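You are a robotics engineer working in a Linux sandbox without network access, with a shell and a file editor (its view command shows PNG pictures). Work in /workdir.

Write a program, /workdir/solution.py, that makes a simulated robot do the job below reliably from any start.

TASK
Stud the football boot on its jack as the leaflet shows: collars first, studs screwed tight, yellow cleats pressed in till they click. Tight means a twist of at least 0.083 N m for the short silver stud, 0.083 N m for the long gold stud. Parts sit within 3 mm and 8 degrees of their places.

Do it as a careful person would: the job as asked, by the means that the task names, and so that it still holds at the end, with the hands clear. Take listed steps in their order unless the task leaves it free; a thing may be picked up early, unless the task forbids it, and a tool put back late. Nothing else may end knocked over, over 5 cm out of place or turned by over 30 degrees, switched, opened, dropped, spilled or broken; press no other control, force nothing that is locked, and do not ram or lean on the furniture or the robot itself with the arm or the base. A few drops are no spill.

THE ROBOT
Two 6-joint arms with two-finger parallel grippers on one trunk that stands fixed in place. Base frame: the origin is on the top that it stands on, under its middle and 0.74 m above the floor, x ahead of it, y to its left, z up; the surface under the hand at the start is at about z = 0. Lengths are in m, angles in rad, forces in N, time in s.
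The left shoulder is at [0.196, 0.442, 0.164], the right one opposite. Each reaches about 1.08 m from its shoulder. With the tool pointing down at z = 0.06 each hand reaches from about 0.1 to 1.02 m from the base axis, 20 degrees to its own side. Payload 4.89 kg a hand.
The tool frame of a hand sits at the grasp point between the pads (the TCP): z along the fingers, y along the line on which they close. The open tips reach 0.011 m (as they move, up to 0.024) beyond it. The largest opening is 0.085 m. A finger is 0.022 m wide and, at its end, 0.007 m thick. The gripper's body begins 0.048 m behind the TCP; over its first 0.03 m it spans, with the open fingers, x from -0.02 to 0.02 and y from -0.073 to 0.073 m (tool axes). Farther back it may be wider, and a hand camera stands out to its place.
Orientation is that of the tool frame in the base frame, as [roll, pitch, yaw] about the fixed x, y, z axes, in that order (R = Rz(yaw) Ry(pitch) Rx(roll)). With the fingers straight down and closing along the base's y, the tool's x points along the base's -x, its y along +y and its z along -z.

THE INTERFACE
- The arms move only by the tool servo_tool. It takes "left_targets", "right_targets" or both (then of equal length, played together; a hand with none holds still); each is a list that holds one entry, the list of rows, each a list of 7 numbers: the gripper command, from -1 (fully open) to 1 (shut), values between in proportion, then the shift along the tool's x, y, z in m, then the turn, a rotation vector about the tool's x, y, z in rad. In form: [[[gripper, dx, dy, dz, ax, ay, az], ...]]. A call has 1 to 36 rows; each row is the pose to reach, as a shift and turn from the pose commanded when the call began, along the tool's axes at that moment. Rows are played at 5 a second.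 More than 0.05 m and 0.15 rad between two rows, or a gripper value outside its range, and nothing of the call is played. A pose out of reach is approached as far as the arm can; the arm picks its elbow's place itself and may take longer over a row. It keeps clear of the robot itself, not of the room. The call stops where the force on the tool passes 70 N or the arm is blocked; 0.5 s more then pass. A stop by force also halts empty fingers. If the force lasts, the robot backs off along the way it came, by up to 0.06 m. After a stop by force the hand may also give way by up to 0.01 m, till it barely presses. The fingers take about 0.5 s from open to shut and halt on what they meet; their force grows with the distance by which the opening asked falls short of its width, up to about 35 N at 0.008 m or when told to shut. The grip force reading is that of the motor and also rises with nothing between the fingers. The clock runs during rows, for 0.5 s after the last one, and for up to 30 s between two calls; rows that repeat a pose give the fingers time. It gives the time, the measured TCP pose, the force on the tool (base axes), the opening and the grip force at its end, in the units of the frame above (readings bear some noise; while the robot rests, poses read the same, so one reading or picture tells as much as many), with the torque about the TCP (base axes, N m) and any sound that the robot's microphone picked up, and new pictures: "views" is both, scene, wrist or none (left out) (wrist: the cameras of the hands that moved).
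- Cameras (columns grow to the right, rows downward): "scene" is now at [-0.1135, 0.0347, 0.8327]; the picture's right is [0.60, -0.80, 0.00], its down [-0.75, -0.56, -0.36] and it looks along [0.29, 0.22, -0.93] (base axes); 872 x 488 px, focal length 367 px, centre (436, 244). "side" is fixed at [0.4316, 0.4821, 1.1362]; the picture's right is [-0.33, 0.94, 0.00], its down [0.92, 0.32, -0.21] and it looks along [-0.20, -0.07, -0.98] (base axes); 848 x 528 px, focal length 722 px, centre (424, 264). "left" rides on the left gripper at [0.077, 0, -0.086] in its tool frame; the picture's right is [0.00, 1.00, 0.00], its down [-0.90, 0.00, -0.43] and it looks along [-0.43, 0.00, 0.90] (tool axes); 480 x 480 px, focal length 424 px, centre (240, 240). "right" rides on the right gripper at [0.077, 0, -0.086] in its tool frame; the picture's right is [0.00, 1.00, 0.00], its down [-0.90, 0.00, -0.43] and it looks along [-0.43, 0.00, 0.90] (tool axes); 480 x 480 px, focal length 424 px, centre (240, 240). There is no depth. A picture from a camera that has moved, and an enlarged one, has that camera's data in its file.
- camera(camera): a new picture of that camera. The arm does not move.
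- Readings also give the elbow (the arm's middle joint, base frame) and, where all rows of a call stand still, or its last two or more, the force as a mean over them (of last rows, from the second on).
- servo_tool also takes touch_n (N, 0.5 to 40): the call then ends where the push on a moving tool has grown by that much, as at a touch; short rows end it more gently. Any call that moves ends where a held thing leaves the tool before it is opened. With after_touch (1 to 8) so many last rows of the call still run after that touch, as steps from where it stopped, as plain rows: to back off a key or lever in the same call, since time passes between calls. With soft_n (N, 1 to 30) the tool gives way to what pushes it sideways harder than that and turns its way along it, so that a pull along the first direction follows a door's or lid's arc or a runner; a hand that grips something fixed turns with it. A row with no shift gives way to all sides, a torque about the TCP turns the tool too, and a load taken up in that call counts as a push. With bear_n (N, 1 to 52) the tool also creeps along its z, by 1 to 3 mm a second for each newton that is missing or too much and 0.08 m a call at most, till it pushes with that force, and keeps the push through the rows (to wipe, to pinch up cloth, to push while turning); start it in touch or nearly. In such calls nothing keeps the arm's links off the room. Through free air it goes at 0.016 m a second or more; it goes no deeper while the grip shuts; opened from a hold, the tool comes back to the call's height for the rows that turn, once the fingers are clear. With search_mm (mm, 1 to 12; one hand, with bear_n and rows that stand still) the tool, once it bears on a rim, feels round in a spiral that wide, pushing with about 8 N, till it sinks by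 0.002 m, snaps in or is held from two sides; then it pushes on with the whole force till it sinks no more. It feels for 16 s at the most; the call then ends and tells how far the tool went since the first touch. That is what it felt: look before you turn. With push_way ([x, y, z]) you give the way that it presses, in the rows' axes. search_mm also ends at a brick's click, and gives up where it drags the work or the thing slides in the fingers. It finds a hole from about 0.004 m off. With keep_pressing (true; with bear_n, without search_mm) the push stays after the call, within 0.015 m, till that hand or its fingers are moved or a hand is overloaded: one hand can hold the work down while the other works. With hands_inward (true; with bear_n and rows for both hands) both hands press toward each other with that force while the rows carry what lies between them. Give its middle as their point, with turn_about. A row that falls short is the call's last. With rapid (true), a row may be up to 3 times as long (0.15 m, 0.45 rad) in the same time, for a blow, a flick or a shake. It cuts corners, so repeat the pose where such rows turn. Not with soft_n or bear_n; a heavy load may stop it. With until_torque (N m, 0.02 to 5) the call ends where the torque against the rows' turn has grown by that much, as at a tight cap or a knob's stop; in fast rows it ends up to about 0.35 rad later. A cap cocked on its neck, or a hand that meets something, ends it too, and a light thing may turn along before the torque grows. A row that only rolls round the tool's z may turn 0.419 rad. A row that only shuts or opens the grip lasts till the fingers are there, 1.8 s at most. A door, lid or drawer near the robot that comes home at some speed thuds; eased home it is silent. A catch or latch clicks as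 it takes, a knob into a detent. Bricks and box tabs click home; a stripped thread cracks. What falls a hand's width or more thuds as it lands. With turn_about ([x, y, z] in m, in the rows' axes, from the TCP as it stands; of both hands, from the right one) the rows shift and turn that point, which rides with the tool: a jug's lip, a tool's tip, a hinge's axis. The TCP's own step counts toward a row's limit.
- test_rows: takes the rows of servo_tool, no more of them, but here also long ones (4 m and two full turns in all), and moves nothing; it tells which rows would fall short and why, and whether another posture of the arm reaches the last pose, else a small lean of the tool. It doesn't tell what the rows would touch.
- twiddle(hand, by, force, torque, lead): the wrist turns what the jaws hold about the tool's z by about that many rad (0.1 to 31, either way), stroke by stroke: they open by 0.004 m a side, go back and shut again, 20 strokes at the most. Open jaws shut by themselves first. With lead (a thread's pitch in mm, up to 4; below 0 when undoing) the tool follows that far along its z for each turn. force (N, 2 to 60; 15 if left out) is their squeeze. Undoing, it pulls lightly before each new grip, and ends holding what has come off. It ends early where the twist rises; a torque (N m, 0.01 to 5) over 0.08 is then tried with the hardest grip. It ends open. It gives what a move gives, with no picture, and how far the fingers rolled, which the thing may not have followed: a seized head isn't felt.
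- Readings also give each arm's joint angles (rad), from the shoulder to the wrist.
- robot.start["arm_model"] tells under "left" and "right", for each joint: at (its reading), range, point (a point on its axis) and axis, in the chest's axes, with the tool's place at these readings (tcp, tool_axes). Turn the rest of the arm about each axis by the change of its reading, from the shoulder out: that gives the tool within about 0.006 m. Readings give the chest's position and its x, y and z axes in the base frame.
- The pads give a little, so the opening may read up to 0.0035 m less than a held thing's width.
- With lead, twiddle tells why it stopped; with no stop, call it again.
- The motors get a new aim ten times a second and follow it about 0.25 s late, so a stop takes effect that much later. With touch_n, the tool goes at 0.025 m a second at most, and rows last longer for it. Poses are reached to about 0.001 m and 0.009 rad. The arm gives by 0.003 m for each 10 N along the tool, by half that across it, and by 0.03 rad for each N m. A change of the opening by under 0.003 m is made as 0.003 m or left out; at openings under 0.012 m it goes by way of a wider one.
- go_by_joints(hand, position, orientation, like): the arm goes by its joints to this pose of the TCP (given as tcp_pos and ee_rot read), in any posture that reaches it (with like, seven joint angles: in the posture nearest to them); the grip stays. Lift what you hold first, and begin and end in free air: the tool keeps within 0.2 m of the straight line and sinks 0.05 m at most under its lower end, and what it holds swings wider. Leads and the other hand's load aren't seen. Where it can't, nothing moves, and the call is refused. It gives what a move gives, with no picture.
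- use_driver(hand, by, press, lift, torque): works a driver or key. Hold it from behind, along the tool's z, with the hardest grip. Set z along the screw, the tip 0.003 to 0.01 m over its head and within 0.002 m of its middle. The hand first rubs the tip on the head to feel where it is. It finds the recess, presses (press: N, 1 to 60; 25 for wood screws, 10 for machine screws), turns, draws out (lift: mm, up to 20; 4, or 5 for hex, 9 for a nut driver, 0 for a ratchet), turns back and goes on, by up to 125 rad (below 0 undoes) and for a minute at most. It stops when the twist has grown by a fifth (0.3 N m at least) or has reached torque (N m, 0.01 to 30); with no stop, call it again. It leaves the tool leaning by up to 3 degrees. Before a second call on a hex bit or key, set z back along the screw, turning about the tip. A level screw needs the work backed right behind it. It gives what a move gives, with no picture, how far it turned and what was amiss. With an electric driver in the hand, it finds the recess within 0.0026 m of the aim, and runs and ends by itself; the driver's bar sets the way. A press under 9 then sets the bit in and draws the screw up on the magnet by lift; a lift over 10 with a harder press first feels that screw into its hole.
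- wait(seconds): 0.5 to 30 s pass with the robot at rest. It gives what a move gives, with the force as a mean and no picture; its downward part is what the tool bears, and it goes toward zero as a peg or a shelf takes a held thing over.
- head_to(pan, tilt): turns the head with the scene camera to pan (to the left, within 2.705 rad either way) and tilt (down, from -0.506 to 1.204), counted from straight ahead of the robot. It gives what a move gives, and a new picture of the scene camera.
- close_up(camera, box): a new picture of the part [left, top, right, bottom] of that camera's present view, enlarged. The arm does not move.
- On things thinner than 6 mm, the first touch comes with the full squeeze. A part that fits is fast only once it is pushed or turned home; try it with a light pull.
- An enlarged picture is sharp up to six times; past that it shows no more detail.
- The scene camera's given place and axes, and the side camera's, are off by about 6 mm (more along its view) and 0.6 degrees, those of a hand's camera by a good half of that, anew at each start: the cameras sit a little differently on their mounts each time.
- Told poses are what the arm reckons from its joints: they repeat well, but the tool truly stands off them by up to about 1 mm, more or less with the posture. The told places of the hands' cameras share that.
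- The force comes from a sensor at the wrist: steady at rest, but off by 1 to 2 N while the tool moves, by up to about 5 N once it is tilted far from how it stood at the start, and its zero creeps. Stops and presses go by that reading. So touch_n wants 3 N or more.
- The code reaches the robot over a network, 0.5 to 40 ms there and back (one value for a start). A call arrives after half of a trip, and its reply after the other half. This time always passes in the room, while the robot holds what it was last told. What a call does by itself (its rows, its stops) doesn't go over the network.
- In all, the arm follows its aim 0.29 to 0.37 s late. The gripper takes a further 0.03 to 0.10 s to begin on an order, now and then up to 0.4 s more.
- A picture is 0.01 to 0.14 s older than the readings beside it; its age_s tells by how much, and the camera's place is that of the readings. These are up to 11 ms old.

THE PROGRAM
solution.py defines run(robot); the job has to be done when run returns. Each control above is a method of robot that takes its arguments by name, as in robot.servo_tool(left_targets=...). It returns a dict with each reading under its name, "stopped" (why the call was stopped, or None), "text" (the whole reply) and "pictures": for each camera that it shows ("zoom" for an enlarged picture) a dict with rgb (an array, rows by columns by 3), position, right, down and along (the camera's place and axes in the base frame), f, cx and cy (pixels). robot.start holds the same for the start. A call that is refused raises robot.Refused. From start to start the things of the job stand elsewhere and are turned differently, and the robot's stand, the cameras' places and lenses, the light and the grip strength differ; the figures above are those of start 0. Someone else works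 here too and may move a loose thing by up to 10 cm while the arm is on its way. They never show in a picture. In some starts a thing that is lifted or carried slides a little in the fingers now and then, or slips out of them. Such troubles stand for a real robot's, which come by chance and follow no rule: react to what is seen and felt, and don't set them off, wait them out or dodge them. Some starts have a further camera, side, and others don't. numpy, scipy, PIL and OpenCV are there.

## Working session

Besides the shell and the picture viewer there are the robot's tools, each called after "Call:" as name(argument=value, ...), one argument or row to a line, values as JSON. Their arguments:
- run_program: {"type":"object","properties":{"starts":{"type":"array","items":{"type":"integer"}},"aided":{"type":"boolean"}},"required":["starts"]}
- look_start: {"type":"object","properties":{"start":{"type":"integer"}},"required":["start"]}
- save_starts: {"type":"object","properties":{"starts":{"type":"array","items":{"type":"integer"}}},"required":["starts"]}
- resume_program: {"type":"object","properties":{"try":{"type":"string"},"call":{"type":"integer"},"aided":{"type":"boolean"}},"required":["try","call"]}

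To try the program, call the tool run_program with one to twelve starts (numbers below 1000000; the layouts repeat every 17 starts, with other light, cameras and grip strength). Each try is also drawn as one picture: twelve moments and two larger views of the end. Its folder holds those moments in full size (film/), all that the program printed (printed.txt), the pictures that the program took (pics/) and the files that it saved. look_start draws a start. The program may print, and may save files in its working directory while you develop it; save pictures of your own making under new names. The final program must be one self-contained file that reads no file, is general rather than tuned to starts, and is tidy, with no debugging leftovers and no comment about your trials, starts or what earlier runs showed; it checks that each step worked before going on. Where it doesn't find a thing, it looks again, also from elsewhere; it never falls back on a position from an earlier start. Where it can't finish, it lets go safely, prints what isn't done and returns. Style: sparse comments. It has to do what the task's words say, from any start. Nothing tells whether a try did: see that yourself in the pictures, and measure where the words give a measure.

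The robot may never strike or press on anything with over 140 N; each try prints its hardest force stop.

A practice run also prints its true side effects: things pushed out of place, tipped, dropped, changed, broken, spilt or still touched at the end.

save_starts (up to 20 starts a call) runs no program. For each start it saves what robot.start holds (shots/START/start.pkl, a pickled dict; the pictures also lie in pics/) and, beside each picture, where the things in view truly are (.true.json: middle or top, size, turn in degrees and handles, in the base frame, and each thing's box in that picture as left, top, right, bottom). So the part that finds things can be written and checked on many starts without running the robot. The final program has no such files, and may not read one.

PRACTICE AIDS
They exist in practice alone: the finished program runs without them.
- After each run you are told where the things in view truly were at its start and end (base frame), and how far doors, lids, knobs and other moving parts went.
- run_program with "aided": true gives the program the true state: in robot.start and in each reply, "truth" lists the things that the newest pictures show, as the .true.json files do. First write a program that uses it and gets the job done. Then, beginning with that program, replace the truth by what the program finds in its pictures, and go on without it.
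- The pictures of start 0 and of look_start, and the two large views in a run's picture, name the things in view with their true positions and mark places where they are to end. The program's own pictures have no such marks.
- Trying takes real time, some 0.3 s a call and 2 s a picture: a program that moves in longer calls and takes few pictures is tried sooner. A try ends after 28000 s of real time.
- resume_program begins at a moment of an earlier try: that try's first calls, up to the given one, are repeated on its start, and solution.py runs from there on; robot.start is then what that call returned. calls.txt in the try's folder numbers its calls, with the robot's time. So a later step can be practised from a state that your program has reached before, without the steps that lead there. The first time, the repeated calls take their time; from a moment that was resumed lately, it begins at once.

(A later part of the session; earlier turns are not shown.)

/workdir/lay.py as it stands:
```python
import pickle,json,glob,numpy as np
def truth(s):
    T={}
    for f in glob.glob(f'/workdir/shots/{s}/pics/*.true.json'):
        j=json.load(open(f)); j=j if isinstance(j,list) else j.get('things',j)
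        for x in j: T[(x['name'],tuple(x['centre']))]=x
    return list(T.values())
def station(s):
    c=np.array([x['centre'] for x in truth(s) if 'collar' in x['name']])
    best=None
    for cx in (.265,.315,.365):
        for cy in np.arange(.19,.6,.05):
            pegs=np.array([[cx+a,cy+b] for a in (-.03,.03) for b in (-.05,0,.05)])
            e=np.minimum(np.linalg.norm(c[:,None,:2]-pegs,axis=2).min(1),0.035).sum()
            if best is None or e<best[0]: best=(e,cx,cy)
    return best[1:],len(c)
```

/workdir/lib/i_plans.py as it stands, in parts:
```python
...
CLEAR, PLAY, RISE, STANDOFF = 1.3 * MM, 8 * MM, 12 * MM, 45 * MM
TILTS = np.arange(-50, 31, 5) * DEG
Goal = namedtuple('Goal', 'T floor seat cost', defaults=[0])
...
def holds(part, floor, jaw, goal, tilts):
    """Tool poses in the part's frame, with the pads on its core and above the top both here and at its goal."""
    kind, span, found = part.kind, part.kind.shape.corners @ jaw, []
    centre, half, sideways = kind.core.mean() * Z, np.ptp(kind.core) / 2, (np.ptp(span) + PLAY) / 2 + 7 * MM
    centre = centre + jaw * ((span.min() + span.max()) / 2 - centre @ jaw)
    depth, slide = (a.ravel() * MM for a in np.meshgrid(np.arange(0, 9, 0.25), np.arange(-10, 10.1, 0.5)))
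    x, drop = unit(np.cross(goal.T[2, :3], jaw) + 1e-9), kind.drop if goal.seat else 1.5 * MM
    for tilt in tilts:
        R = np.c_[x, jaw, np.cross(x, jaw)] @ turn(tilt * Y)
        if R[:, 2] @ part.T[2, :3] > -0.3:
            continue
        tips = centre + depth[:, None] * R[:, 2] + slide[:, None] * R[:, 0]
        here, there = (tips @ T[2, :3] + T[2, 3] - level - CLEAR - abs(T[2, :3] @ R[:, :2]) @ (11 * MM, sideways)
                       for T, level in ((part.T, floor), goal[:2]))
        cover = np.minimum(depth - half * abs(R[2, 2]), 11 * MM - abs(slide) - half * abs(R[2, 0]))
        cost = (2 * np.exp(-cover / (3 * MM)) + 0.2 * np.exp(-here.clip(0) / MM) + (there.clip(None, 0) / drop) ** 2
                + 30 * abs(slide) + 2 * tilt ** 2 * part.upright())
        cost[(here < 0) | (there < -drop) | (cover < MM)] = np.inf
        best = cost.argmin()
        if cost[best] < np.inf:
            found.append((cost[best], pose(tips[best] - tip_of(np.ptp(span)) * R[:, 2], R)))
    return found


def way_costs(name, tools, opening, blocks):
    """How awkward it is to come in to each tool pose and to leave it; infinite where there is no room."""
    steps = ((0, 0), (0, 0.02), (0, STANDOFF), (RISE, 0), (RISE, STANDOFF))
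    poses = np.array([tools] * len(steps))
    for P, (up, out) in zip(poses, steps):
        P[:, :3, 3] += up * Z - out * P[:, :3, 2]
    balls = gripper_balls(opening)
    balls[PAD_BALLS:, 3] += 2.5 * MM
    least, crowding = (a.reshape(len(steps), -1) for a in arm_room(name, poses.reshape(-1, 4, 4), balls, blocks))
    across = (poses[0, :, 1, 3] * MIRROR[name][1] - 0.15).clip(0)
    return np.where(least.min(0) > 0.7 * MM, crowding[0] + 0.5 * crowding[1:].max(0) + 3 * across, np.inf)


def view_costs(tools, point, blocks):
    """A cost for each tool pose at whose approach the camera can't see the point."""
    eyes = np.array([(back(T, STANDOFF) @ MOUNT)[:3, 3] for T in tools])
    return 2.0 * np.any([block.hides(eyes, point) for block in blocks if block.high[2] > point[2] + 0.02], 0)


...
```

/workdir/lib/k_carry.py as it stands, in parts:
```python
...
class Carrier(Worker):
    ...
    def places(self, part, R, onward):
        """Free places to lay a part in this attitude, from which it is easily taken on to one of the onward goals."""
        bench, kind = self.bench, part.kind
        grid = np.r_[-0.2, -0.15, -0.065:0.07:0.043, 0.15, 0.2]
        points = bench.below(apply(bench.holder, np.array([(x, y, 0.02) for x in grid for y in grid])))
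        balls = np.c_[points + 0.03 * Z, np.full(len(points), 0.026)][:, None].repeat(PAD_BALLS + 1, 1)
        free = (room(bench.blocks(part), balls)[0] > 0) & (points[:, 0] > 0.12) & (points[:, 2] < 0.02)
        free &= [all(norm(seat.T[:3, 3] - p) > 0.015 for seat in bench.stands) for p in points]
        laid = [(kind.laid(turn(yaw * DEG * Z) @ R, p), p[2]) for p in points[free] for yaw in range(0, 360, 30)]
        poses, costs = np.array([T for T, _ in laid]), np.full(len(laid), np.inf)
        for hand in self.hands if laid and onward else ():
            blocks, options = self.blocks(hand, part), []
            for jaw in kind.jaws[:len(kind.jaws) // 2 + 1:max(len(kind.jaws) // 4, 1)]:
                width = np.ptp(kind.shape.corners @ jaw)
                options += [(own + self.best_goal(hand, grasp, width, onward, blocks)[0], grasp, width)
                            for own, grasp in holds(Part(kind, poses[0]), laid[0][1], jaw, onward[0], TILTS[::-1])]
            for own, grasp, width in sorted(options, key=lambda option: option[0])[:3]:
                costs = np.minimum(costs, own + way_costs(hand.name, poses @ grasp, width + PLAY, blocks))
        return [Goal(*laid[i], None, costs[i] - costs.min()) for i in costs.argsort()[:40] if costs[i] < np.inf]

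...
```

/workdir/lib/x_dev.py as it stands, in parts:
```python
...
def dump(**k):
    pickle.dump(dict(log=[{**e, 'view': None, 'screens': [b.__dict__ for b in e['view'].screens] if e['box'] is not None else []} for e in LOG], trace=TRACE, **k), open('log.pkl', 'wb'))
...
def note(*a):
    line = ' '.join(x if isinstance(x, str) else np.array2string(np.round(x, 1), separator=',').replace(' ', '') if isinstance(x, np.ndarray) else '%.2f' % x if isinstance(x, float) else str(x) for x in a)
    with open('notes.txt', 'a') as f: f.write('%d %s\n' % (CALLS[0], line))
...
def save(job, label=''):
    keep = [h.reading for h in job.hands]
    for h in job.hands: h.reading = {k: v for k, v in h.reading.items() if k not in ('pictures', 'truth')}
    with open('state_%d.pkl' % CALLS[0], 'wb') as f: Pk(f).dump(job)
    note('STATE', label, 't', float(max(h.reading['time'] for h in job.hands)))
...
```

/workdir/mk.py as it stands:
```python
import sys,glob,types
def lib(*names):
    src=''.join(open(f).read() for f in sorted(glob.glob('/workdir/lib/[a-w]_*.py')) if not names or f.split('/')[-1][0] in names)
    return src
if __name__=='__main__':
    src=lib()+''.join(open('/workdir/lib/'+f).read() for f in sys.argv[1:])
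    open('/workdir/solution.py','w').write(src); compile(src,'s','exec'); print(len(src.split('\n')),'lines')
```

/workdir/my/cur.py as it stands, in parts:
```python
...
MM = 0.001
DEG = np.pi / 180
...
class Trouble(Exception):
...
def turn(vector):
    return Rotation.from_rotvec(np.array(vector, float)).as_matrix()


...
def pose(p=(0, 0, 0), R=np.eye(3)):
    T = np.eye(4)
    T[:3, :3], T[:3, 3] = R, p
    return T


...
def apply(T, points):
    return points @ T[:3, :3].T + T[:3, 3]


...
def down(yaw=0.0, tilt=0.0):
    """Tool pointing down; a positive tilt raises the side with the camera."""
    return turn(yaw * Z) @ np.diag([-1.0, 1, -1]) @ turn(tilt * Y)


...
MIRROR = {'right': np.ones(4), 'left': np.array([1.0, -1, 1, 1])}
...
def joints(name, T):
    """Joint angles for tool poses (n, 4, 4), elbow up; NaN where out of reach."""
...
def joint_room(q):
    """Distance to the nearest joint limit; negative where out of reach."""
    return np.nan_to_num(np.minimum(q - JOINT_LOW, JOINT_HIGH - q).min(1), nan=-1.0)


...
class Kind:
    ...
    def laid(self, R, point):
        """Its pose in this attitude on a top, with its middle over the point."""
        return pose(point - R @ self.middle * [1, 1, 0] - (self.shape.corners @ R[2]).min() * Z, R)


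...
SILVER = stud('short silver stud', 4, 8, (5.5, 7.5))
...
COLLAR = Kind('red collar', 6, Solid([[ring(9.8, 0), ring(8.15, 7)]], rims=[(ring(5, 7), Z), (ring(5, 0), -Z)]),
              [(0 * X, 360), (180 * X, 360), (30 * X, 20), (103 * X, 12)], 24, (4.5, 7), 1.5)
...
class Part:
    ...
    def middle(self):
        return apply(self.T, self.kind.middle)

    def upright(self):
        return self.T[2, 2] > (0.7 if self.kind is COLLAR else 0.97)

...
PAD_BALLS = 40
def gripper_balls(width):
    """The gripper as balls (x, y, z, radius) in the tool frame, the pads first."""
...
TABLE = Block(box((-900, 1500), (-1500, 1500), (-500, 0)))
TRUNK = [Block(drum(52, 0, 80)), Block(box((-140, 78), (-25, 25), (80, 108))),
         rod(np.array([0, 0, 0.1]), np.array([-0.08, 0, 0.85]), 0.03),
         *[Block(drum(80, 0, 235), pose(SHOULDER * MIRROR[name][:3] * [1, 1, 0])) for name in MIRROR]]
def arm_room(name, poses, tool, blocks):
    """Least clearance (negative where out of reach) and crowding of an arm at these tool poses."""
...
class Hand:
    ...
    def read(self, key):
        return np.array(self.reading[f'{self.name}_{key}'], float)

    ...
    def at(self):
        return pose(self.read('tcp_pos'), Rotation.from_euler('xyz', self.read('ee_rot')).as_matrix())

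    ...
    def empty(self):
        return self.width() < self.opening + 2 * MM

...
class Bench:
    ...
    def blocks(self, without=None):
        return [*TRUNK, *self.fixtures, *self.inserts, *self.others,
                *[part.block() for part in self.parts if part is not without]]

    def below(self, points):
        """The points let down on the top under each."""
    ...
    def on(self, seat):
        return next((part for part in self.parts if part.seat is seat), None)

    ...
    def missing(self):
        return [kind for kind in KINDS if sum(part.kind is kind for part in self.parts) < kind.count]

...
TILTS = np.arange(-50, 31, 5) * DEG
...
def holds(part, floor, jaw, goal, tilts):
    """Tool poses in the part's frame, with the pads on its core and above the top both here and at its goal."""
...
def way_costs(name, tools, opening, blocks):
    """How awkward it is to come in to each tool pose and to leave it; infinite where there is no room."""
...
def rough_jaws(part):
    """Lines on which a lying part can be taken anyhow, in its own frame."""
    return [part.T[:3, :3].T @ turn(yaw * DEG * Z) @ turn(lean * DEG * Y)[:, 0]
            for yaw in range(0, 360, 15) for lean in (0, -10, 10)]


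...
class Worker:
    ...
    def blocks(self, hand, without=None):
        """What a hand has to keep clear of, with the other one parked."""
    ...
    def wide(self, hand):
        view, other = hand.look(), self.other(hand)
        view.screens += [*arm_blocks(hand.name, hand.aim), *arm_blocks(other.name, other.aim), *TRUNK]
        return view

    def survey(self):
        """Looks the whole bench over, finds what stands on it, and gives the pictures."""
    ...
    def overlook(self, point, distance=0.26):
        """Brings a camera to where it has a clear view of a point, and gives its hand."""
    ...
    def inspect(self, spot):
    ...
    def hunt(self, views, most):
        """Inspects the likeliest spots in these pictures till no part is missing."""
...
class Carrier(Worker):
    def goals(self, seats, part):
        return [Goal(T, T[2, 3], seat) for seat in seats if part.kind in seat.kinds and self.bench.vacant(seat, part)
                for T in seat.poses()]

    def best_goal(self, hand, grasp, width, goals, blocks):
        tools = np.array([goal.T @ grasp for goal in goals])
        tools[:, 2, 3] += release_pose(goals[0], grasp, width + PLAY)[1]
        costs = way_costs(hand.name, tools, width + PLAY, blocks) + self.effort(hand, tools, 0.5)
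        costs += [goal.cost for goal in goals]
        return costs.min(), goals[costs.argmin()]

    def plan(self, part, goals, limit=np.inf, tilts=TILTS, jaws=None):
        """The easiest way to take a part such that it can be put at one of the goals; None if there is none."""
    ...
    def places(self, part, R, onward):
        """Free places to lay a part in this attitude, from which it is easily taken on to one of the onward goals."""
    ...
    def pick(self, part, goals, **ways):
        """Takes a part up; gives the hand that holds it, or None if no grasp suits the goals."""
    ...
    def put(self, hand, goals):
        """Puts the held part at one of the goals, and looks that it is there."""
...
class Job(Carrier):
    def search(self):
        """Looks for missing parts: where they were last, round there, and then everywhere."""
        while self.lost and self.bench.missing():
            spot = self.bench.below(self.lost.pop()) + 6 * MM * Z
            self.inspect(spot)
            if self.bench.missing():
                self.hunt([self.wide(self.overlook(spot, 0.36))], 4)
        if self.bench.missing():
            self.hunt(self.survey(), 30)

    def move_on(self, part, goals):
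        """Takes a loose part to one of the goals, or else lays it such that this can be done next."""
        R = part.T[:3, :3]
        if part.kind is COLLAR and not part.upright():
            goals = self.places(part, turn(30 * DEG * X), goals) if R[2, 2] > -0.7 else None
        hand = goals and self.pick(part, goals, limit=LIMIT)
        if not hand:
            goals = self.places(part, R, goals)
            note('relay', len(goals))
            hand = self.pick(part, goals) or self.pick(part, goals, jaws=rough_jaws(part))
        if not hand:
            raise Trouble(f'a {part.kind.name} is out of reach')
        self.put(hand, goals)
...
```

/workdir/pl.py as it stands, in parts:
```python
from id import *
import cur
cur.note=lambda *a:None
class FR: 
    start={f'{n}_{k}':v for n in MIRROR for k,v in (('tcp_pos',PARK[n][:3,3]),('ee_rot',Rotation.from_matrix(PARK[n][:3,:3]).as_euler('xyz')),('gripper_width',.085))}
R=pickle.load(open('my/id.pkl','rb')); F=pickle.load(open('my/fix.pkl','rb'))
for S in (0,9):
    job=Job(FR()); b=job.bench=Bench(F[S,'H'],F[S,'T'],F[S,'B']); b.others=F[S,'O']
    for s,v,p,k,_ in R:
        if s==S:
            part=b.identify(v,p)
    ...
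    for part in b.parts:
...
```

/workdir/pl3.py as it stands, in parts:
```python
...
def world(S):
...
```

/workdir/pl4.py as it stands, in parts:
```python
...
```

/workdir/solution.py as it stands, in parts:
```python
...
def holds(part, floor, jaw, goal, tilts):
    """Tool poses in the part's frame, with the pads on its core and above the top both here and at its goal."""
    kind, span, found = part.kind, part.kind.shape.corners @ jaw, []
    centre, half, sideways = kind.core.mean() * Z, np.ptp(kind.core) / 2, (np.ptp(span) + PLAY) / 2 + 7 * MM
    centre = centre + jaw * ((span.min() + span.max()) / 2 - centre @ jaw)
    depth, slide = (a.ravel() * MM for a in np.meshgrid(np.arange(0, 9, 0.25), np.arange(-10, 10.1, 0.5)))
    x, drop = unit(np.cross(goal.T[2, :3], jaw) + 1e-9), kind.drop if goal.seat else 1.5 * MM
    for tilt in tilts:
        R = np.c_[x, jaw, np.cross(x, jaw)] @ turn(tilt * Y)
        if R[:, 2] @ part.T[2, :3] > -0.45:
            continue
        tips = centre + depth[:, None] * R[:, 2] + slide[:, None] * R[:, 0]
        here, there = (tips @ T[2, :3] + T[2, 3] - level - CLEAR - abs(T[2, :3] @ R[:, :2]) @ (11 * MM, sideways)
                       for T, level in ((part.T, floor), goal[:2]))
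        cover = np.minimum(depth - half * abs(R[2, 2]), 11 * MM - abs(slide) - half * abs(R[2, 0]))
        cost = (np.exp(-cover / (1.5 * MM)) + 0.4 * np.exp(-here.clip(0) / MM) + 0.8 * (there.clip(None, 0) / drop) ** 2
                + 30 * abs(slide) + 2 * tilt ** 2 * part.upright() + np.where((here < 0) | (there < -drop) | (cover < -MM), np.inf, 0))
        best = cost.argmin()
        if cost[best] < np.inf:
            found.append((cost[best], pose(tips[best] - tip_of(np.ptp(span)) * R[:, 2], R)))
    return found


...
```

```bash
cd /workdir && cat > pl5.py <<'EOF'
exec(open('pl3.py').read().split("if __name__")[0])
job,b=world(int(sys.argv[1])); b.parts=[]
print('holder',b.holder[:2,3].round(2),'boot',b.boot[:2,3].round(2))
kind=SILVER; part=Part(kind,kind.laid(turn(90*DEG*X),np.array([.2,-.1,0]))); goals=job.goals(b.stands,part)
H={round(np.arcsin((part.T@g)[2,0])/DEG):g for c,g in holds(part,0,X,goals[0],TILTS)}
for tilt in (55,):
  for hand in job.hands:
    print(hand.name,tilt,'goal',job.best_goal(hand,H[tilt],.015,goals,job.blocks(hand))[0])
    for x in np.arange(.55,.1,-.07):
        row=''
        for y in np.arange(.2,-.35,-.07):
            p=b.below(np.array([x,y,.02])); P=np.array([kind.laid(turn(a*DEG*Z)@turn(90*DEG*X),p) for a in range(0,360,30)])@H[tilt]
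            c=way_costs(hand.name,P,.023,job.blocks(hand)); jr=joint_room(joints(hand.name,P)); own=arm_room(hand.name,P,gripper_balls(.023),[])[0]; tr=arm_room(hand.name,P,gripper_balls(.023),TRUNK)[0]; tb=arm_room(hand.name,P,gripper_balls(.023),[TABLE])[0]
            row+=''.join('#' if ci<np.inf else 'j' if j<0 else 'o' if o<0 else 'T' if t<0 else '_' if tt<0 else '.' for ci,j,o,t,tt in zip(c,jr,own,tr,tb))+' '
        print('%.2f'%x,row)
EOF
python3 pl5.py 0
```

```text
holder [ 0.34 -0.04] boot [0.35 0.21]
right 55 goal 1.3872949460880255
0.55 ...jjjjo.... ...jjjjo..j. ....jj.o..j. .......o..j. .......o..j. ......o.#..# ......o#.j.. ......o#.j.. 
0.48 ...jjjjo.... ....jj.o.... .......o..j. .......o.#j. #......o#.j# #......o##.# ......o.#... ......o#.jj. 
0.41 ....jjjo.... #......o.... .......o.... ##.....o.#j# #......o##j. .......o..jj ......oo.Tjj ......o..jjj 
0.34 .....jjTo.Tj .........TT# .......o.T.. ###....o.T#. ###..#.o##jj .......o..jj .......o.jjj ......o.jjjj 
0.27 .......ToTTj #......ToTTj ........oTT. .###....oT#j j####.#oT.jj j.....#oT.jj j......o#jjj j......ojjjj 
0.20 #.....TTo#Tj ##....TToTTj .##.....oTTj j###...#oT.j j####.#ToTjj j######To.jj j#..###oojjj j##..##ojjjj 
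0.13 T#...TTToTTT .##...TToTTT .##...T.oTTj jj##...ToTTj jj####.ToTTj jj####.To.jj jj#####Tojjj jj#####.ojjj 
left 55 goal 1.431043700410108
0.55 o........... o........... ........j..o ........j..o .jj.....j.#o jjjj....j#.o jjjj.....#.j jjjjj......j 
0.48 o........... ...........o ........j..o ........j..o #.......j.#o jjj......#.o jjjj.......o jjjj...j...j 
0.41 .......jj..o #......j...o ........j..o #.......j.#o #..........o .j.........o jjj....j..To jjjj...j.TTj 
0.34 .......jjj.o .......jj##o .......jj..o ##......#T.o .#...#..#T.o .......jTTo. jjj....jTToT jjj....jTToj 
0.27 ......jjjj.o #.....jjj#To ......jj.Too .###....#To. .####..jTTo. .......jTToT jj.....jTToT jjj....jTToj 
0.20 #....#jjjjoT ##....jjj#oT ###...jj.To# .###..jjTTo. ..###.#jTTo. T.###.#jTToT T...#..jT#oT jjj....jTToj 
0.13 ##...jjjjjoT .##..jjjj.oT .##..jjjTToT ..##.#jjTTo. T.####.jTTo. T..##..TTToT TT..#.TTTToT jj....TTTToj 
```

```bash
cd /workdir && python3 - <<'EOF'
def sub(f,a,b):
    s=open(f).read(); assert s.count(a)==1,(f,a,s.count(a)); open(f,'w').write(s.replace(a,b))
sub('lib/i_plans.py',"part.T[2, :3] > -0.3","part.T[2, :3] > -0.4")
sub('lib/i_plans.py',"2 * tilt ** 2 * part.upright())","2 * tilt ** 2 * (part.T[2, :3] @ goal.T[2, :3] > 0.7))")
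sub('lib/i_plans.py','''    steps = ((0, 0), (0, 0.02), (0, STANDOFF), (RISE, 0), (RISE, STANDOFF))
    poses = np.array([tools] * len(steps))
    for P, (up, out) in zip(poses, steps):
        P[:, :3, 3] += up * Z - out * P[:, :3, 2]
    balls = gripper_balls(opening)
    balls[PAD_BALLS:, 3] += 2.5 * MM
    least, crowding = (a.reshape(len(steps), -1) for a in arm_room(name, poses.reshape(-1, 4, 4), balls, blocks))
    across = (poses[0, :, 1, 3] * MIRROR[name][1] - 0.15).clip(0)
    return np.where(least.min(0) > 0.7 * MM, crowding[0] + 0.5 * crowding[1:].max(0) + 3 * across, np.inf)
''','''    balls = gripper_balls(opening)
    balls[PAD_BALLS:, 3] += 2.5 * MM
    costs = np.where(joint_room(joints(name, tools)) > 0, 3 * (tools[:, 1, 3] * MIRROR[name][1] - 0.15).clip(0), np.inf)
    for up, out, weight in ((0, 0, 1), (0, STANDOFF, 0.2), (RISE, STANDOFF, 0.2), (0, 0.02, 0.1), (RISE, 0, 0.1)):
        left = np.flatnonzero(costs < np.inf)
        if left.size:
            poses = tools[left]
            poses[:, :3, 3] += up * Z - out * poses[:, :3, 2]
            least, crowding = arm_room(name, poses, balls, blocks)
            costs[left] += np.where(least > 0.7 * MM, weight * crowding, np.inf)
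    return costs
''')
sub('lib/k_carry.py','''            blocks, options = self.blocks(hand, part), []
            for jaw in kind.jaws[:len(kind.jaws) // 2 + 1:max(len(kind.jaws) // 4, 1)]:
                width = np.ptp(kind.shape.corners @ jaw)
                options += [(own + self.best_goal(hand, grasp, width, onward, blocks)[0], grasp, width)
                            for own, grasp in holds(Part(kind, poses[0]), laid[0][1], jaw, onward[0], TILTS[::-1])]
            for own, grasp, width in sorted(options, key=lambda option: option[0])[:3]:
                costs = np.minimum(costs, own + way_costs(hand.name, poses @ grasp, width + PLAY, blocks))
''','''            blocks, level = self.blocks(hand, part), abs(kind.jaws @ R[2])
            for jaw in kind.jaws[level < level.min() + 0.01][::5 if kind is COLLAR and R[2, 2] > 0.99 else 1]:
                width = np.ptp(kind.shape.corners @ jaw)
                found = holds(Part(kind, poses[0]), laid[0][1], jaw, onward[0], TILTS)
                for own, grasp in sorted(found, key=lambda hold: hold[0])[:3]:
                    own += self.best_goal(hand, grasp, width, onward, blocks)[0]
                    if own < np.inf:
                        costs = np.minimum(costs, own + way_costs(hand.name, poses @ grasp, width + PLAY, blocks))
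''')
EOF
python3 pl4.py 0 4 9 12 | grep places
```

```text
0 short  direct None 0.0s places 40 1.9s first ((3.5), 'l', 0) 0.2s at [-65. -22.  22.] then ((4.7), 'r', 65)
0 long g direct 5.1 0.3s places 40 2.0s first ((3.2), 'r', 0) 0.2s at [-67. -20.  22.] then ((4.5), 'r', 65)
0 yellow direct None 0.0s places 40 0.9s first ((5.9), 'l', -40) 0.2s at [21. 24. 20.] then ((5.6), 'l', 65)
4 short  direct 6.5 0.1s places 40 1.8s first ((3.4), 'r', 0) 0.2s at [-22. -65.  22.] then ((4.6), 'r', 65)
4 long g direct None 0.0s places 40 1.8s first ((3.4), 'r', 0) 0.2s at [ 20. -19.  22.] then ((4.4), 'r', 65)
4 yellow direct None 0.0s places 40 1.0s first ((3.6), 'r', 0) 0.1s at [-67. -20.  20.] then ((5.2), 'r', 65)
9 short  direct None 0.0s places 40 2.0s first None 0.0s
9 long g direct None 0.0s places 40 2.0s first ((3.2), 'r', 0) 0.2s at [-68. -64.  22.] then ((4.4), 'r', 65)
9 yellow direct None 0.0s places 40 0.8s first ((4.1), 'r', 0) 0.1s at [-68. -63.  20.] then ((5.4), 'r', 65)
12 short  direct None 0.0s places 40 1.7s first ((5.4), 'l', 25) 0.2s at [-22. -65.  22.] then ((4.7), 'r', 65)
12 long g direct 5.4 0.1s places 40 1.6s first ((4.7), 'r', -25) 0.1s at [-24. -20.  22.] then ((4.4), 'r', 65)
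12 yellow direct None 0.0s places 40 0.8s first ((4.4), 'r', 10) 0.1s at [ 63. -62.  20.] then ((5.4), 'r', 65)
```

```bash
cd /workdir && cat > pl6.py <<'EOF'
exec(open('pl3.py').read().split("if __name__")[0])
def sweep(job,hand,T,opening):
    rolls=np.arange(-350,351,10)*DEG
    stuck=arm_room(hand.name,[T@pose(R=turn(r*Z)) for r in rolls],gripper_balls(opening),job.blocks(hand))[0]<MM
    if stuck[35]: return 0
    return round((rolls[stuck&(rolls>0)].min()-rolls[stuck&(rolls<0)].max())/DEG-20)
for S in map(int,sys.argv[1:]):
    job,b=world(S); PL={}; out=[]
    for part in b.parts:
        if part.kind is COLLAR or part.seat: continue
        goals=job.goals(b.stands,part); p=job.plan(part,goals,8)
        if p: out.append('D'); continue
        if part.kind not in PL: PL[part.kind]=job.places(part,part.T[:3,:3],goals)
        q=job.plan(part,PL[part.kind]); r=q or job.plan(part,PL[part.kind],jaws=rough_jaws(part))
        out.append('%s%.0f'%('' if q else 'R',r.cost) if r else 'NONE %s %s'%(part.kind.name[:6],part.middle().round(3)))
    b.parts=[Part(s.kinds[0],s.T,s) for s in b.seats[:12]]; sw=[]
    for part in b.parts[6:]:
        res=[]
        for hand in job.hands:
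            hand.part=part
            res.append(max(sweep(job,hand,pose(part.T[:3,3]+.0265*Z,down(a)),.02) for a in (0,1.5,3,4.5))); hand.part=None
        sw.append('%d/%d'%tuple(res))
    print(S,' '.join(out),'|',' '.join(sw),flush=True)
EOF
(python3 pl6.py 0 1 2 3 4 5 6 7 8 > my/o1.txt &  python3 pl6.py 9 10 11 12 13 14 15 16 > my/o2.txt; wait); cat my/o1.txt my/o2.txt
```

```text
0 4 4 4 5 D R4 6 5 | 340/340 340/340 340/340 340/340 210/340 340/340
1 4 D 3 3 4 D 7 R5 | 340/340 340/330 340/340 340/340 340/340 340/340
2 3 4 R4 3 5 D 4 5 | 340/340 340/340 250/340 340/340 0/340 200/340
3 3 4 D D R4 4 6 4 | 340/340 340/340 340/340 340/340 340/340 340/340
4 D D 4 R4 3 3 4 R5 | 340/340 340/340 340/340 340/340 340/340 340/340
5 R4 D R4 4 4 5 5 R4 | 340/340 340/340 160/340 340/340 0/340 0/340
6 4 D 5 D D R4 R4 4 | 340/340 340/340 330/340 340/340 150/340 330/340
7 3 D D 3 D 3 4 5 | 340/340 340/340 340/340 340/340 340/340 340/340
8 3 3 D 4 D D 5 4 | 340/340 340/340 340/340 330/340 340/340 340/330
9 R5 3 D D 3 D 4 5 | 340/340 340/340 340/340 340/330 340/340 340/340
10 D 3 3 4 D 3 5 | 340/340 340/340 340/340 340/340 340/340 340/340
11 3 6 D 5 D 3 4 R4 | 340/340 340/340 340/340 340/340 340/340 340/340
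12 5 D 3 D D 7 4 5 | 340/340 340/340 340/340 340/340 0/340 230/340
13 D 3 3 3 6 D 5 R5 | 340/340 340/340 330/340 340/340 340/340 340/340
14 D 4 R4 4 D 5 NONE yellow [0.371 0.14  0.004] 5 | 340/340 340/340 340/340 340/340 0/340 230/340
15 D 3 D R4 D D 4 5 | 340/340 340/340 330/340 340/340 340/340 340/340
16 4 3 D 5 3 D 6 6 | 340/340 340/330 340/340 340/340 340/340 340/340
```

```bash
cd /workdir && python3 - <<'EOF'
def sub(f,a,b):
    s=open(f).read(); assert s.count(a)==1,(f,a,s.count(a)); open(f,'w').write(s.replace(a,b))
sub('lib/i_plans.py',"TILTS = np.arange(-50, 31, 5) * DEG","TILTS = np.arange(-50, 66, 5) * DEG")
sub('lib/i_plans.py',"""        if R[:, 2] @ part.T[2, :3] > -0.4:
""","""        if R[:, 2] @ part.T[2, :3] > -0.4 or tipping and tilt > 0.55:
""")
sub('lib/i_plans.py',"2 * tilt ** 2 * (part.T[2, :3] @ goal.T[2, :3] > 0.7))","2 * tilt ** 2 * (not tipping))")
sub('lib/i_plans.py',"    for tilt in tilts:\n","    tipping = part.T[2, :3] @ goal.T[2, :3] < 0.7\n    for tilt in tilts:\n")
EOF
cat > lib/l_job.py <<'EOF'


# ----------------------------------------------------------------- the job

AWKWARD = 8


class Job(Carrier):
    def search(self):
        """Looks for missing parts: where they were last, round there, and then everywhere."""
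        while self.lost and self.bench.missing():
            spot = self.bench.below(self.lost.pop()) + 6 * MM * Z
            self.inspect(spot)
            if self.bench.missing():
                self.hunt([self.wide(self.overlook(spot, 0.36))], 4)
        if self.bench.missing():
            self.hunt(self.survey(), 30)

    def move_on(self, parts, seats):
        """Takes the handiest of some loose parts to a seat, or else lays one such that this can be done next."""
        plans = [(self.plan(part, self.goals(seats, part), AWKWARD), part) for part in parts
                 if part.kind is not COLLAR or part.upright()]
        plans = [(plan.cost, part) for plan, part in plans if plan]
        part = min(plans, key=lambda plan: plan[0])[1] if plans else parts[0]
        goals = self.goals(seats, part)
        note('---', part.kind.name, part.middle() / MM, 'direct' if plans else 'relay')
        hand = plans and self.pick(part, goals, limit=AWKWARD + 1)
        if not hand:
            goals = self.places(part, part.T[:3, :3], goals)
            hand = self.pick(part, goals) or self.pick(part, goals, jaws=rough_jaws(part))
        if not hand:
            raise Trouble(f'a {part.kind.name} is out of reach')
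        self.put(hand, goals)

    def step(self):
        """Does the next thing; tells whether there was any."""
        bench = self.bench
        loose = [part for part in bench.parts if part.seat is None]
        unfitted = [seat for seat in bench.seats if not (bench.on(seat) and bench.on(seat).fast)]
        if holding := [hand for hand in self.hands if hand.part]:
            self.put(holding[0], [holding[0].source])
        elif bench.missing():
            self.search()
        elif lying := [part for part in loose if part.kind is not COLLAR]:
            self.move_on(lying, bench.stands)
        elif loose:
            self.move_on(loose, bench.seats)
        else:
            return False
        return True

    def recover(self):
        if self.trying:
            self.shunned.append(self.trying)
        self.trying = None
        for hand in self.hands:
            if hand.part and hand.empty():
                self.bench.parts.remove(hand.part)
                self.lost.append(apply(hand.at() @ hand.hold, hand.part.kind.middle))
                hand.part = None
EOF
cat > lib/x_t1.py <<'EOF'

import traceback
def run(robot):
    job = Job(robot); bad = 0
    try:
        job.hunt(job.survey(), 40)
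        for _ in range(60):
            save(job)
            try:
                if not job.step(): break
            except Trouble as e:
                note('TROUBLE', str(e)[:90]); job.recover(); bad += 1
                if bad > 9: break
    except Exception:
        traceback.print_exc()
    print('troubles', bad, 'calls', CALLS[0]); dump()
EOF
python3 mk.py x_dev.py x_t1.py; python3 pl6.py 14
```

```text
1562 lines
14 D 4 R4 4 D 5 NONE yellow [0.371 0.14  0.004] 5 | 340/340 340/340 340/340 340/340 0/340 230/340
```

Call:
run_program(
  starts=[0,4,14],
  aided=true,
)

```text
start 0: the program ran to its end; ended at 573 s after 352 calls; force stops 0; side effects: none; picture: runs/020_start0/film.png
truly, at the start (base frame, m): red stud collar middle [0.286, 0.404, 0.016], turned -81.0 degrees; red stud collar middle [0.306, 0.453, 0.012], turned -93.0 degrees; red stud collar middle [0.285, 0.49, 0.02], turned -90.0 degrees; red stud collar middle [0.345, 0.39, 0.02], turned -90.0 degrees; red stud collar middle [0.345, 0.44, 0.02], turned -90.0 degrees; red stud collar middle [0.345, 0.49, 0.02], turned -90.0 degrees; short silver stud middle [0.235, 0.091, 0.006], turned 105.0 degrees; short silver stud middle [0.136, -0.002, 0.006], turned -148.0 degrees; short silver stud middle [0.468, -0.047, 0.006], turned 132.0 degrees; short silver stud middle [0.461, 0.07, 0.006], turned -128.0 degrees; long gold stud middle [0.184, -0.067, 0.006], turned 13.0 degrees; long gold stud middle [0.269, 0.183, 0.006], turned -58.0 degrees; yellow cleat middle [0.304, 0.138, 0.004], turned -119.0 degrees; yellow cleat middle [0.418, 0.098, 0.004], turned -178.0 degrees; leaflet middle [0.589, 0.199, 0.133], turned -90.0 degrees
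truly, at the end (base frame, m): red stud collar middle [0.286, 0.404, 0.016], turned -81.0 degrees; red stud collar middle [0.306, 0.453, 0.012], turned -93.0 degrees; red stud collar middle [0.285, 0.49, 0.02], turned -90.0 degrees; red stud collar middle [0.345, 0.39, 0.02], turned -90.0 degrees; red stud collar middle [0.345, 0.44, 0.02], turned -90.0 degrees; red stud collar middle [0.345, 0.49, 0.02], turned -90.0 degrees; short silver stud middle [0.285, -0.04, 0.016], turned 105.0 degrees; short silver stud middle [0.285, 0.01, 0.016], turned 135.0 degrees; short silver stud middle [0.346, -0.09, 0.016], turned -73.0 degrees; short silver stud middle [0.285, -0.09, 0.016], turned 91.0 degrees; long gold stud middle [0.346, 0.01, 0.019], turned -145.0 degrees; long gold stud middle [0.345, -0.04, 0.019], turned 3.0 degrees; yellow cleat middle [0.365, 0.13, 0.004], turned -134.0 degrees; yellow cleat middle [0.405, -0.073, 0.02], turned 90.0 degrees; small brush wheel middle [0.345, -0.255, 0.017], turned -90.0 degrees; leaflet middle [0.589, 0.199, 0.133], turned -90.0 degrees
troubles 10 calls 352

start 4: the program ran to its end; ended at 731 s after 466 calls; force stops 0; side effects: none; picture: runs/020_start4/film.png
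truly, at the start (base frame, m): red stud collar middle [0.335, 0.24, 0.02], turned -90.0 degrees; red stud collar middle [0.336, 0.29, 0.02], turned -86.0 degrees; red stud collar middle [0.351, 0.34, 0.015], turned -85.0 degrees; red stud collar middle [0.372, 0.247, 0.012], turned -107.0 degrees; red stud collar middle [0.395, 0.29, 0.02], turned -90.0 degrees; red stud collar middle [0.395, 0.34, 0.02], turned -90.0 degrees; short silver stud middle [0.256, -0.21, 0.006], turned 65.0 degrees; short silver stud middle [0.243, 0.053, 0.006], turned -64.0 degrees; short silver stud middle [0.308, -0.042, 0.006], turned -49.0 degrees; short silver stud middle [0.551, -0.177, 0.006], turned -169.0 degrees; long gold stud middle [0.19, 0.082, 0.006], turned 112.0 degrees; long gold stud middle [0.53, -0.226, 0.006], turned -8.0 degrees; yellow cleat middle [0.584, -0.267, 0.004], turned -77.0 degrees; yellow cleat middle [0.471, -0.033, 0.004], turned 162.0 degrees; leaflet middle [0.619, 0.067, 0.133], turned -91.0 degrees; small brush wheel middle [0.395, -0.405, 0.017], turned -90.0 degrees
truly, at the end (base frame, m): red stud collar middle [0.335, 0.24, 0.02], turned -90.0 degrees; red stud collar middle [0.336, 0.29, 0.02], turned -86.0 degrees; red stud collar middle [0.351, 0.34, 0.015], turned -85.0 degrees; red stud collar middle [0.372, 0.247, 0.012], turned -107.0 degrees; red stud collar middle [0.395, 0.29, 0.02], turned -90.0 degrees; red stud collar middle [0.395, 0.34, 0.02], turned -90.0 degrees; short silver stud middle [0.334, -0.19, 0.016], turned 105.0 degrees; short silver stud middle [0.335, -0.239, 0.016], turned 105.0 degrees; short silver stud middle [0.395, -0.24, 0.016], turned 71.0 degrees; short silver stud middle [0.397, -0.216, 0.027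], turned 73.0 degrees; long gold stud middle [0.336, -0.141, 0.019], turned -49.0 degrees; long gold stud middle [0.395, -0.19, 0.019], turned 151.0 degrees; yellow cleat middle [0.455, -0.166, 0.019], turned -90.0 degrees; yellow cleat middle [0.455, -0.215, 0.019], turned -90.0 degrees; small brush wheel middle [0.395, -0.405, 0.017], turned -90.0 degrees; steel flange middle [0.275, -0.43, 0.004], turned -90.0 degrees
troubles 10 calls 466

start 14: the program ran to its end; ended at 429 s after 306 calls; force stops 0; side effects: none; picture: runs/020_start14/film.png
truly, at the start (base frame, m): red stud collar middle [0.235, 0.34, 0.02], turned -90.0 degrees; red stud collar middle [0.249, 0.376, 0.012], turned -86.0 degrees; red stud collar middle [0.251, 0.42, 0.012], turned -89.0 degrees; red stud collar middle [0.295, 0.34, 0.02], turned -90.0 degrees; red stud collar middle [0.295, 0.39, 0.02], turned -90.0 degrees; red stud collar middle [0.295, 0.44, 0.02], turned -90.0 degrees; short silver stud middle [0.246, 0.04, 0.006], turned -75.0 degrees; short silver stud middle [0.086, -0.193, 0.006], turned -148.0 degrees; short silver stud middle [0.568, -0.108, 0.006], turned 180.0 degrees; short silver stud middle [0.142, 0.034, 0.006], turned -162.0 degrees; long gold stud middle [0.203, 0.169, 0.006], turned -93.0 degrees; long gold stud middle [0.351, 0.042, 0.006], turned 159.0 degrees; yellow cleat middle [0.371, 0.14, 0.004], turned -165.0 degrees; yellow cleat middle [0.407, 0.013, 0.004], turned -179.0 degrees; leaflet middle [0.543, 0.151, 0.133], turned -89.0 degrees
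truly, at the end (base frame, m): red stud collar middle [0.235, 0.34, 0.02], turned -90.0 degrees; red stud collar middle [0.249, 0.376, 0.012], turned -86.0 degrees; red stud collar middle [0.251, 0.42, 0.012], turned -89.0 degrees; red stud collar middle [0.295, 0.34, 0.02], turned -90.0 degrees; red stud collar middle [0.295, 0.39, 0.02], turned -90.0 degrees; red stud collar middle [0.295, 0.44, 0.02], turned -90.0 degrees; short silver stud middle [0.246, 0.04, 0.006], turned -75.0 degrees; short silver stud middle [0.209, -0.095, 0.027], turned -118.0 degrees; short silver stud middle [0.568, -0.108, 0.006], turned 180.0 degrees; short silver stud middle [0.142, 0.034, 0.006], turned -162.0 degrees; long gold stud middle [0.208, 0.259, 0.006], turned -93.0 degrees; long gold stud middle [0.351, 0.042, 0.006], turned 159.0 degrees; yellow cleat middle [0.371, 0.14, 0.004], turned -165.0 degrees; yellow cleat middle [0.407, 0.013, 0.004], turned -179.0 degrees; leaflet middle [0.543, 0.151, 0.133], turned -89.0 degrees
troubles 10 calls 306
```

```bash
cd /workdir; grep -v STATE runs/020_start0/notes.txt | cut -c1-150
```

```text
71 found red col [344.2,389.6,19.5] lean 0.15 False
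72 found red col [344.,439.7,19.5] lean 0.76 False
73 found red col [285.3,404.3,15.9] lean 30.94 False
74 found red col [304.8,452.7,11.5] lean 2.76 False
75 found red col [344.1,489.7,19.5] lean 0.95 False
77 found red col [284.6,489.6,19.5] lean 0.39 False
79 found long go [267.9,182.3,6.4] lean 92.76 False
81 found yellow  [302.8,138.1,4.3] lean 89.94 False
83 found yellow  [417.,97.8,4.2] lean 90.63 False
85 found short s [460.1,69.7,6.5] lean 91.88 False
87 found short s [233.5,91.4,6.5] lean 91.80 False
89 found long go [182.9,-67.1,6.4] lean 91.00 False
96 found short s [468.,-46.,6.5] lean 91.24 False
108 found short s [135.4,-1.9,6.5] lean 91.37 False
108 --- long gold stud [182.9,-67.1,6.4] direct
111 recheck long go 0.78 [0.6,-0.3,-0.] 1.14
115 pick right cost 4.28 tilt 49.92 w 15.00 14.80 [0.7,-0.8,0.3]
120 hold 0.86 [0.,0.2,0.1] [-0.8,-0.7,-2.8] 14.80
120 seat 0.95 [0.4,-0.5,0.1]
122 put lift 6.55 False [-0.3,-0.2,0.6] [0.2,0.3,0.6] tilt -39.14 [344.,9.7,16.1]
125 recheck long go 0.81 [0.2,0.7,-0.] 3.69
125 --- short silver stud [233.5,91.4,6.5] direct
127 recheck short s 0.71 [0.7,-0.,0.] 1.46
131 pick right cost 5.01 tilt 55.40 w 15.00 14.80 [-0.7,-0.2,0.6]
136 hold 0.80 [-0.,0.1,-0.1] [-0.3,-1.1,-0.4] 14.80
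136 seat 0.93 [0.6,0.6,0.1]
138 put lift 7.25 False [-0.3,0.4,0.5] [-0.2,-0.4,-0.8] tilt -33.96 [284.2,-39.1,16.1]
141 recheck short s 0.67 [0.1,-0.3,-0.] 0.34
141 --- long gold stud [267.9,182.3,6.4] relay
144 recheck long go 0.83 [0.4,0.3,-0.] 2.80
148 pick right cost 3.78 tilt -26.37 w 26.78 19.50 [-0.7,-0.2,0.2]
150 TROUBLE the fingers shut on nothing
150 --- long gold stud [268.4,182.6,6.5] relay
152 recheck long go 0.84 [-6.8,1.4,-0.] 16.06
156 pick right cost 3.48 tilt -15.01 w 26.81 26.90 [-0.6,0.,0.1]
159 hold 0.87 [-0.9,0.2,1.5] [0.5,-0.4,0.3] 26.90
161 put lift 0.00 False [-0.3,-0.1,-0.6] [-0.1,-0.2,0.6] tilt -14.52 [319.,-103.4,22.5]
165 found long go [320.1,-105.5,22.4] lean 91.82 False
165 --- long gold stud [320.1,-105.5,22.4] direct
168 recheck long go 0.84 [0.3,0.3,-0.] 1.65
172 pick right cost 3.76 tilt 65.27 w 15.00 14.80 [-0.4,-0.5,0.5]
177 hold 0.84 [-1.1,-0.,1.8] [-0.1,-0.8,0.1] 14.80
177 seat 0.96 [0.1,0.2,0.6]
179 put lift 1.86 True [-0.1,0.6,6.7] [-0.3,0.3,0.1] tilt -24.32 [343.7,-89.6,16.6]
182 recheck long go 0.43 [5.,-6.2,0.] 38.24
182 TROUBLE a long gold stud is not where it should be
184 found long go [359.9,-104.3,22.5] lean 89.91 False
184 --- long gold stud [359.9,-104.3,22.5] direct
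186 recheck long go 0.85 [0.1,0.2,-0.] 1.42
190 pick right cost 4.77 tilt 40.93 w 15.00 14.80 [0.7,0.2,0.3]
195 hold 0.86 [-0.6,0.3,0.5] [-1.8,0.7,-1.5] 14.80
195 seat 0.95 [1.4,-0.4,0.1]
197 put lift 7.04 False [0.3,0.2,-0.3] [-0.9,0.6,0.5] tilt -50.50 [345.,-40.2,16.1]
200 recheck long go 0.79 [-0.7,-0.2,-0.] 2.39
200 --- yellow cleat [302.8,138.1,4.3] relay
203 recheck yellow  0.43 [9.2,7.3,-0.] 13.65
203 TROUBLE a yellow cleat is not where it should be
211 found yellow  [374.,116.7,4.2] lean 90.03 False
211 --- yellow cleat [417.,97.8,4.2] relay
213 recheck yellow  0.86 [0.6,0.3,0.] 1.13
217 pick right cost 4.81 tilt 29.01 w 20.00 19.50 [0.7,-0.4,0.6]
220 hold 0.84 [0.2,0.,-0.3] [-0.1,0.6,0.4] 19.50
222 put lift 0.00 True [0.8,-0.2,0.1] [-0.3,-0.1,-0.5] tilt 29.10 [318.7,-103.3,20.3]
226 found yellow  [322.3,-104.8,20.2] lean 91.03 False
226 --- yellow cleat [322.3,-104.8,20.2] direct
228 recheck yellow  0.83 [-0.5,0.6,0.] 0.73
232 pick right cost 4.64 tilt 65.66 w 20.00 19.10 [0.,-1.2,0.9]
237 hold 0.75 [-0.7,0.,0.1] [0.3,-2.1,0.3] 19.10
237 seat 0.92 [1.1,0.3,-0.9]
239 put lift 3.59 False [0.1,0.1,0.7] [-0.2,-0.3,0.7] tilt -23.10 [404.7,-64.5,15.1]
242 recheck yellow  0.66 [-0.,-8.3,0.] 2.54
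242 --- short silver stud [460.1,69.7,6.5] relay
245 recheck short s 0.67 [0.3,0.1,-0.] 2.27
249 pick right cost 3.89 tilt 12.74 w 15.00 14.80 [0.,0.3,0.2]
252 hold 0.77 [0.1,0.,-0.5] [0.3,0.1,-0.1] 14.80
254 put lift 0.00 True [-0.3,0.3,0.4] [0.3,0.,0.4] tilt 14.88 [278.1,-104.7,22.8]
258 found short s [277.9,-104.5,22.5] lean 91.25 False
258 --- short silver stud [277.9,-104.5,22.5] direct
260 recheck short s 0.71 [0.4,0.3,0.] 1.16
264 pick right cost 4.39 tilt 60.23 w 15.00 14.80 [0.3,-0.4,0.8]
269 hold 0.76 [-0.5,-0.1,0.7] [1.1,-0.5,0.3] 14.80
269 seat 0.94 [1.1,-0.2,-0.3]
271 put lift 6.52 False [0.3,-0.2,0.1] [0.2,-0.4,-0.2] tilt -29.40 [284.6,-90.,15.7]
274 recheck short s 0.75 [0.1,0.4,-0.] 0.68
274 --- short silver stud [468.,-46.,6.5] relay
276 recheck short s 0.69 [-0.2,-0.5,-0.] 3.98
280 pick right cost 3.01 tilt -1.65 w 15.00 14.80 [-0.3,-0.2,0.]
283 hold 0.73 [-0.4,-0.,0.2] [0.1,0.9,-0.8] 14.80
285 put lift 0.00 True [0.,0.2,-0.5] [-0.4,-0.1,0.5] tilt -1.06 [321.2,-104.7,22.9]
289 found short s [321.1,-104.7,22.5] lean 91.39 False
289 --- short silver stud [321.1,-104.7,22.5] direct
291 recheck short s 0.69 [0.5,0.3,0.] 1.24
295 pick right cost 4.41 tilt 60.47 w 15.00 14.80 [0.6,-0.6,1.1]
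300 hold 0.78 [-0.5,0.3,0.8] [-2.,-1.1,-0.3] 14.80
300 seat 0.96 [1.3,-0.7,0.4]
302 put lift 6.49 False [0.3,0.2,0.2] [-0.2,0.9,0.7] tilt -28.68 [344.9,-90.5,16.4]
305 recheck short s 0.71 [0.6,-0.3,-0.] 0.34
305 --- short silver stud [135.4,-1.9,6.5] relay
307 recheck short s 0.64 [0.3,-0.2,-0.] 0.93
311 pick right cost 2.97 tilt -4.13 w 15.00 14.80 [0.1,-0.6,0.2]
314 hold 0.84 [-1.1,0.1,0.3] [-13.,-0.4,0.1] 14.40
316 put lift 0.00 False [0.3,-0.1,-0.5] [0.2,0.1,0.6] tilt -4.42 [407.4,24.5,22.7]
320 found short s [408.2,23.,22.5] lean 91.42 False
320 --- short silver stud [408.2,23.,22.5] direct
323 recheck short s 0.70 [-0.,0.5,-0.] 1.14
327 pick right cost 4.30 tilt 65.55 w 15.00 14.80 [-0.5,-0.3,0.7]
332 hold 0.72 [-0.4,0.,0.5] [-0.2,-1.5,0.2] 14.80
332 seat 0.93 [0.9,-0.1,-0.4]
334 put lift 5.00 False [0.,-0.9,0.5] [0.1,-0.5,-0.6] tilt -23.64 [284.5,10.1,15.6]
337 recheck short s 0.75 [-0.4,-0.7,-0.] 0.56
337 --- yellow cleat [374.,116.7,4.2] relay
340 recheck yellow  0.80 [0.3,-0.1,0.] 0.51
344 pick right cost 5.69 tilt 45.48 w 21.26 13.70 [-0.4,-0.4,1.1]
346 TROUBLE the fingers shut on nothing
346 --- yellow cleat [374.3,116.6,4.2] relay
350 recheck yellow  0.30 [-4.,3.8,0.] 12.65
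350 TROUBLE a yellow cleat is not where it should be
352 found yellow  [365.,131.1,4.3] lean 89.73 False
352 --- yellow cleat [365.,131.1,4.3] relay
352 TROUBLE no free way
352 --- yellow cleat [365.,131.1,4.3] relay
352 TROUBLE no free way
352 --- yellow cleat [365.,131.1,4.3] relay
352 TROUBLE no free way
352 --- yellow cleat [365.,131.1,4.3] relay
352 TROUBLE no free way
352 --- yellow cleat [365.,131.1,4.3] relay
352 TROUBLE no free way
```

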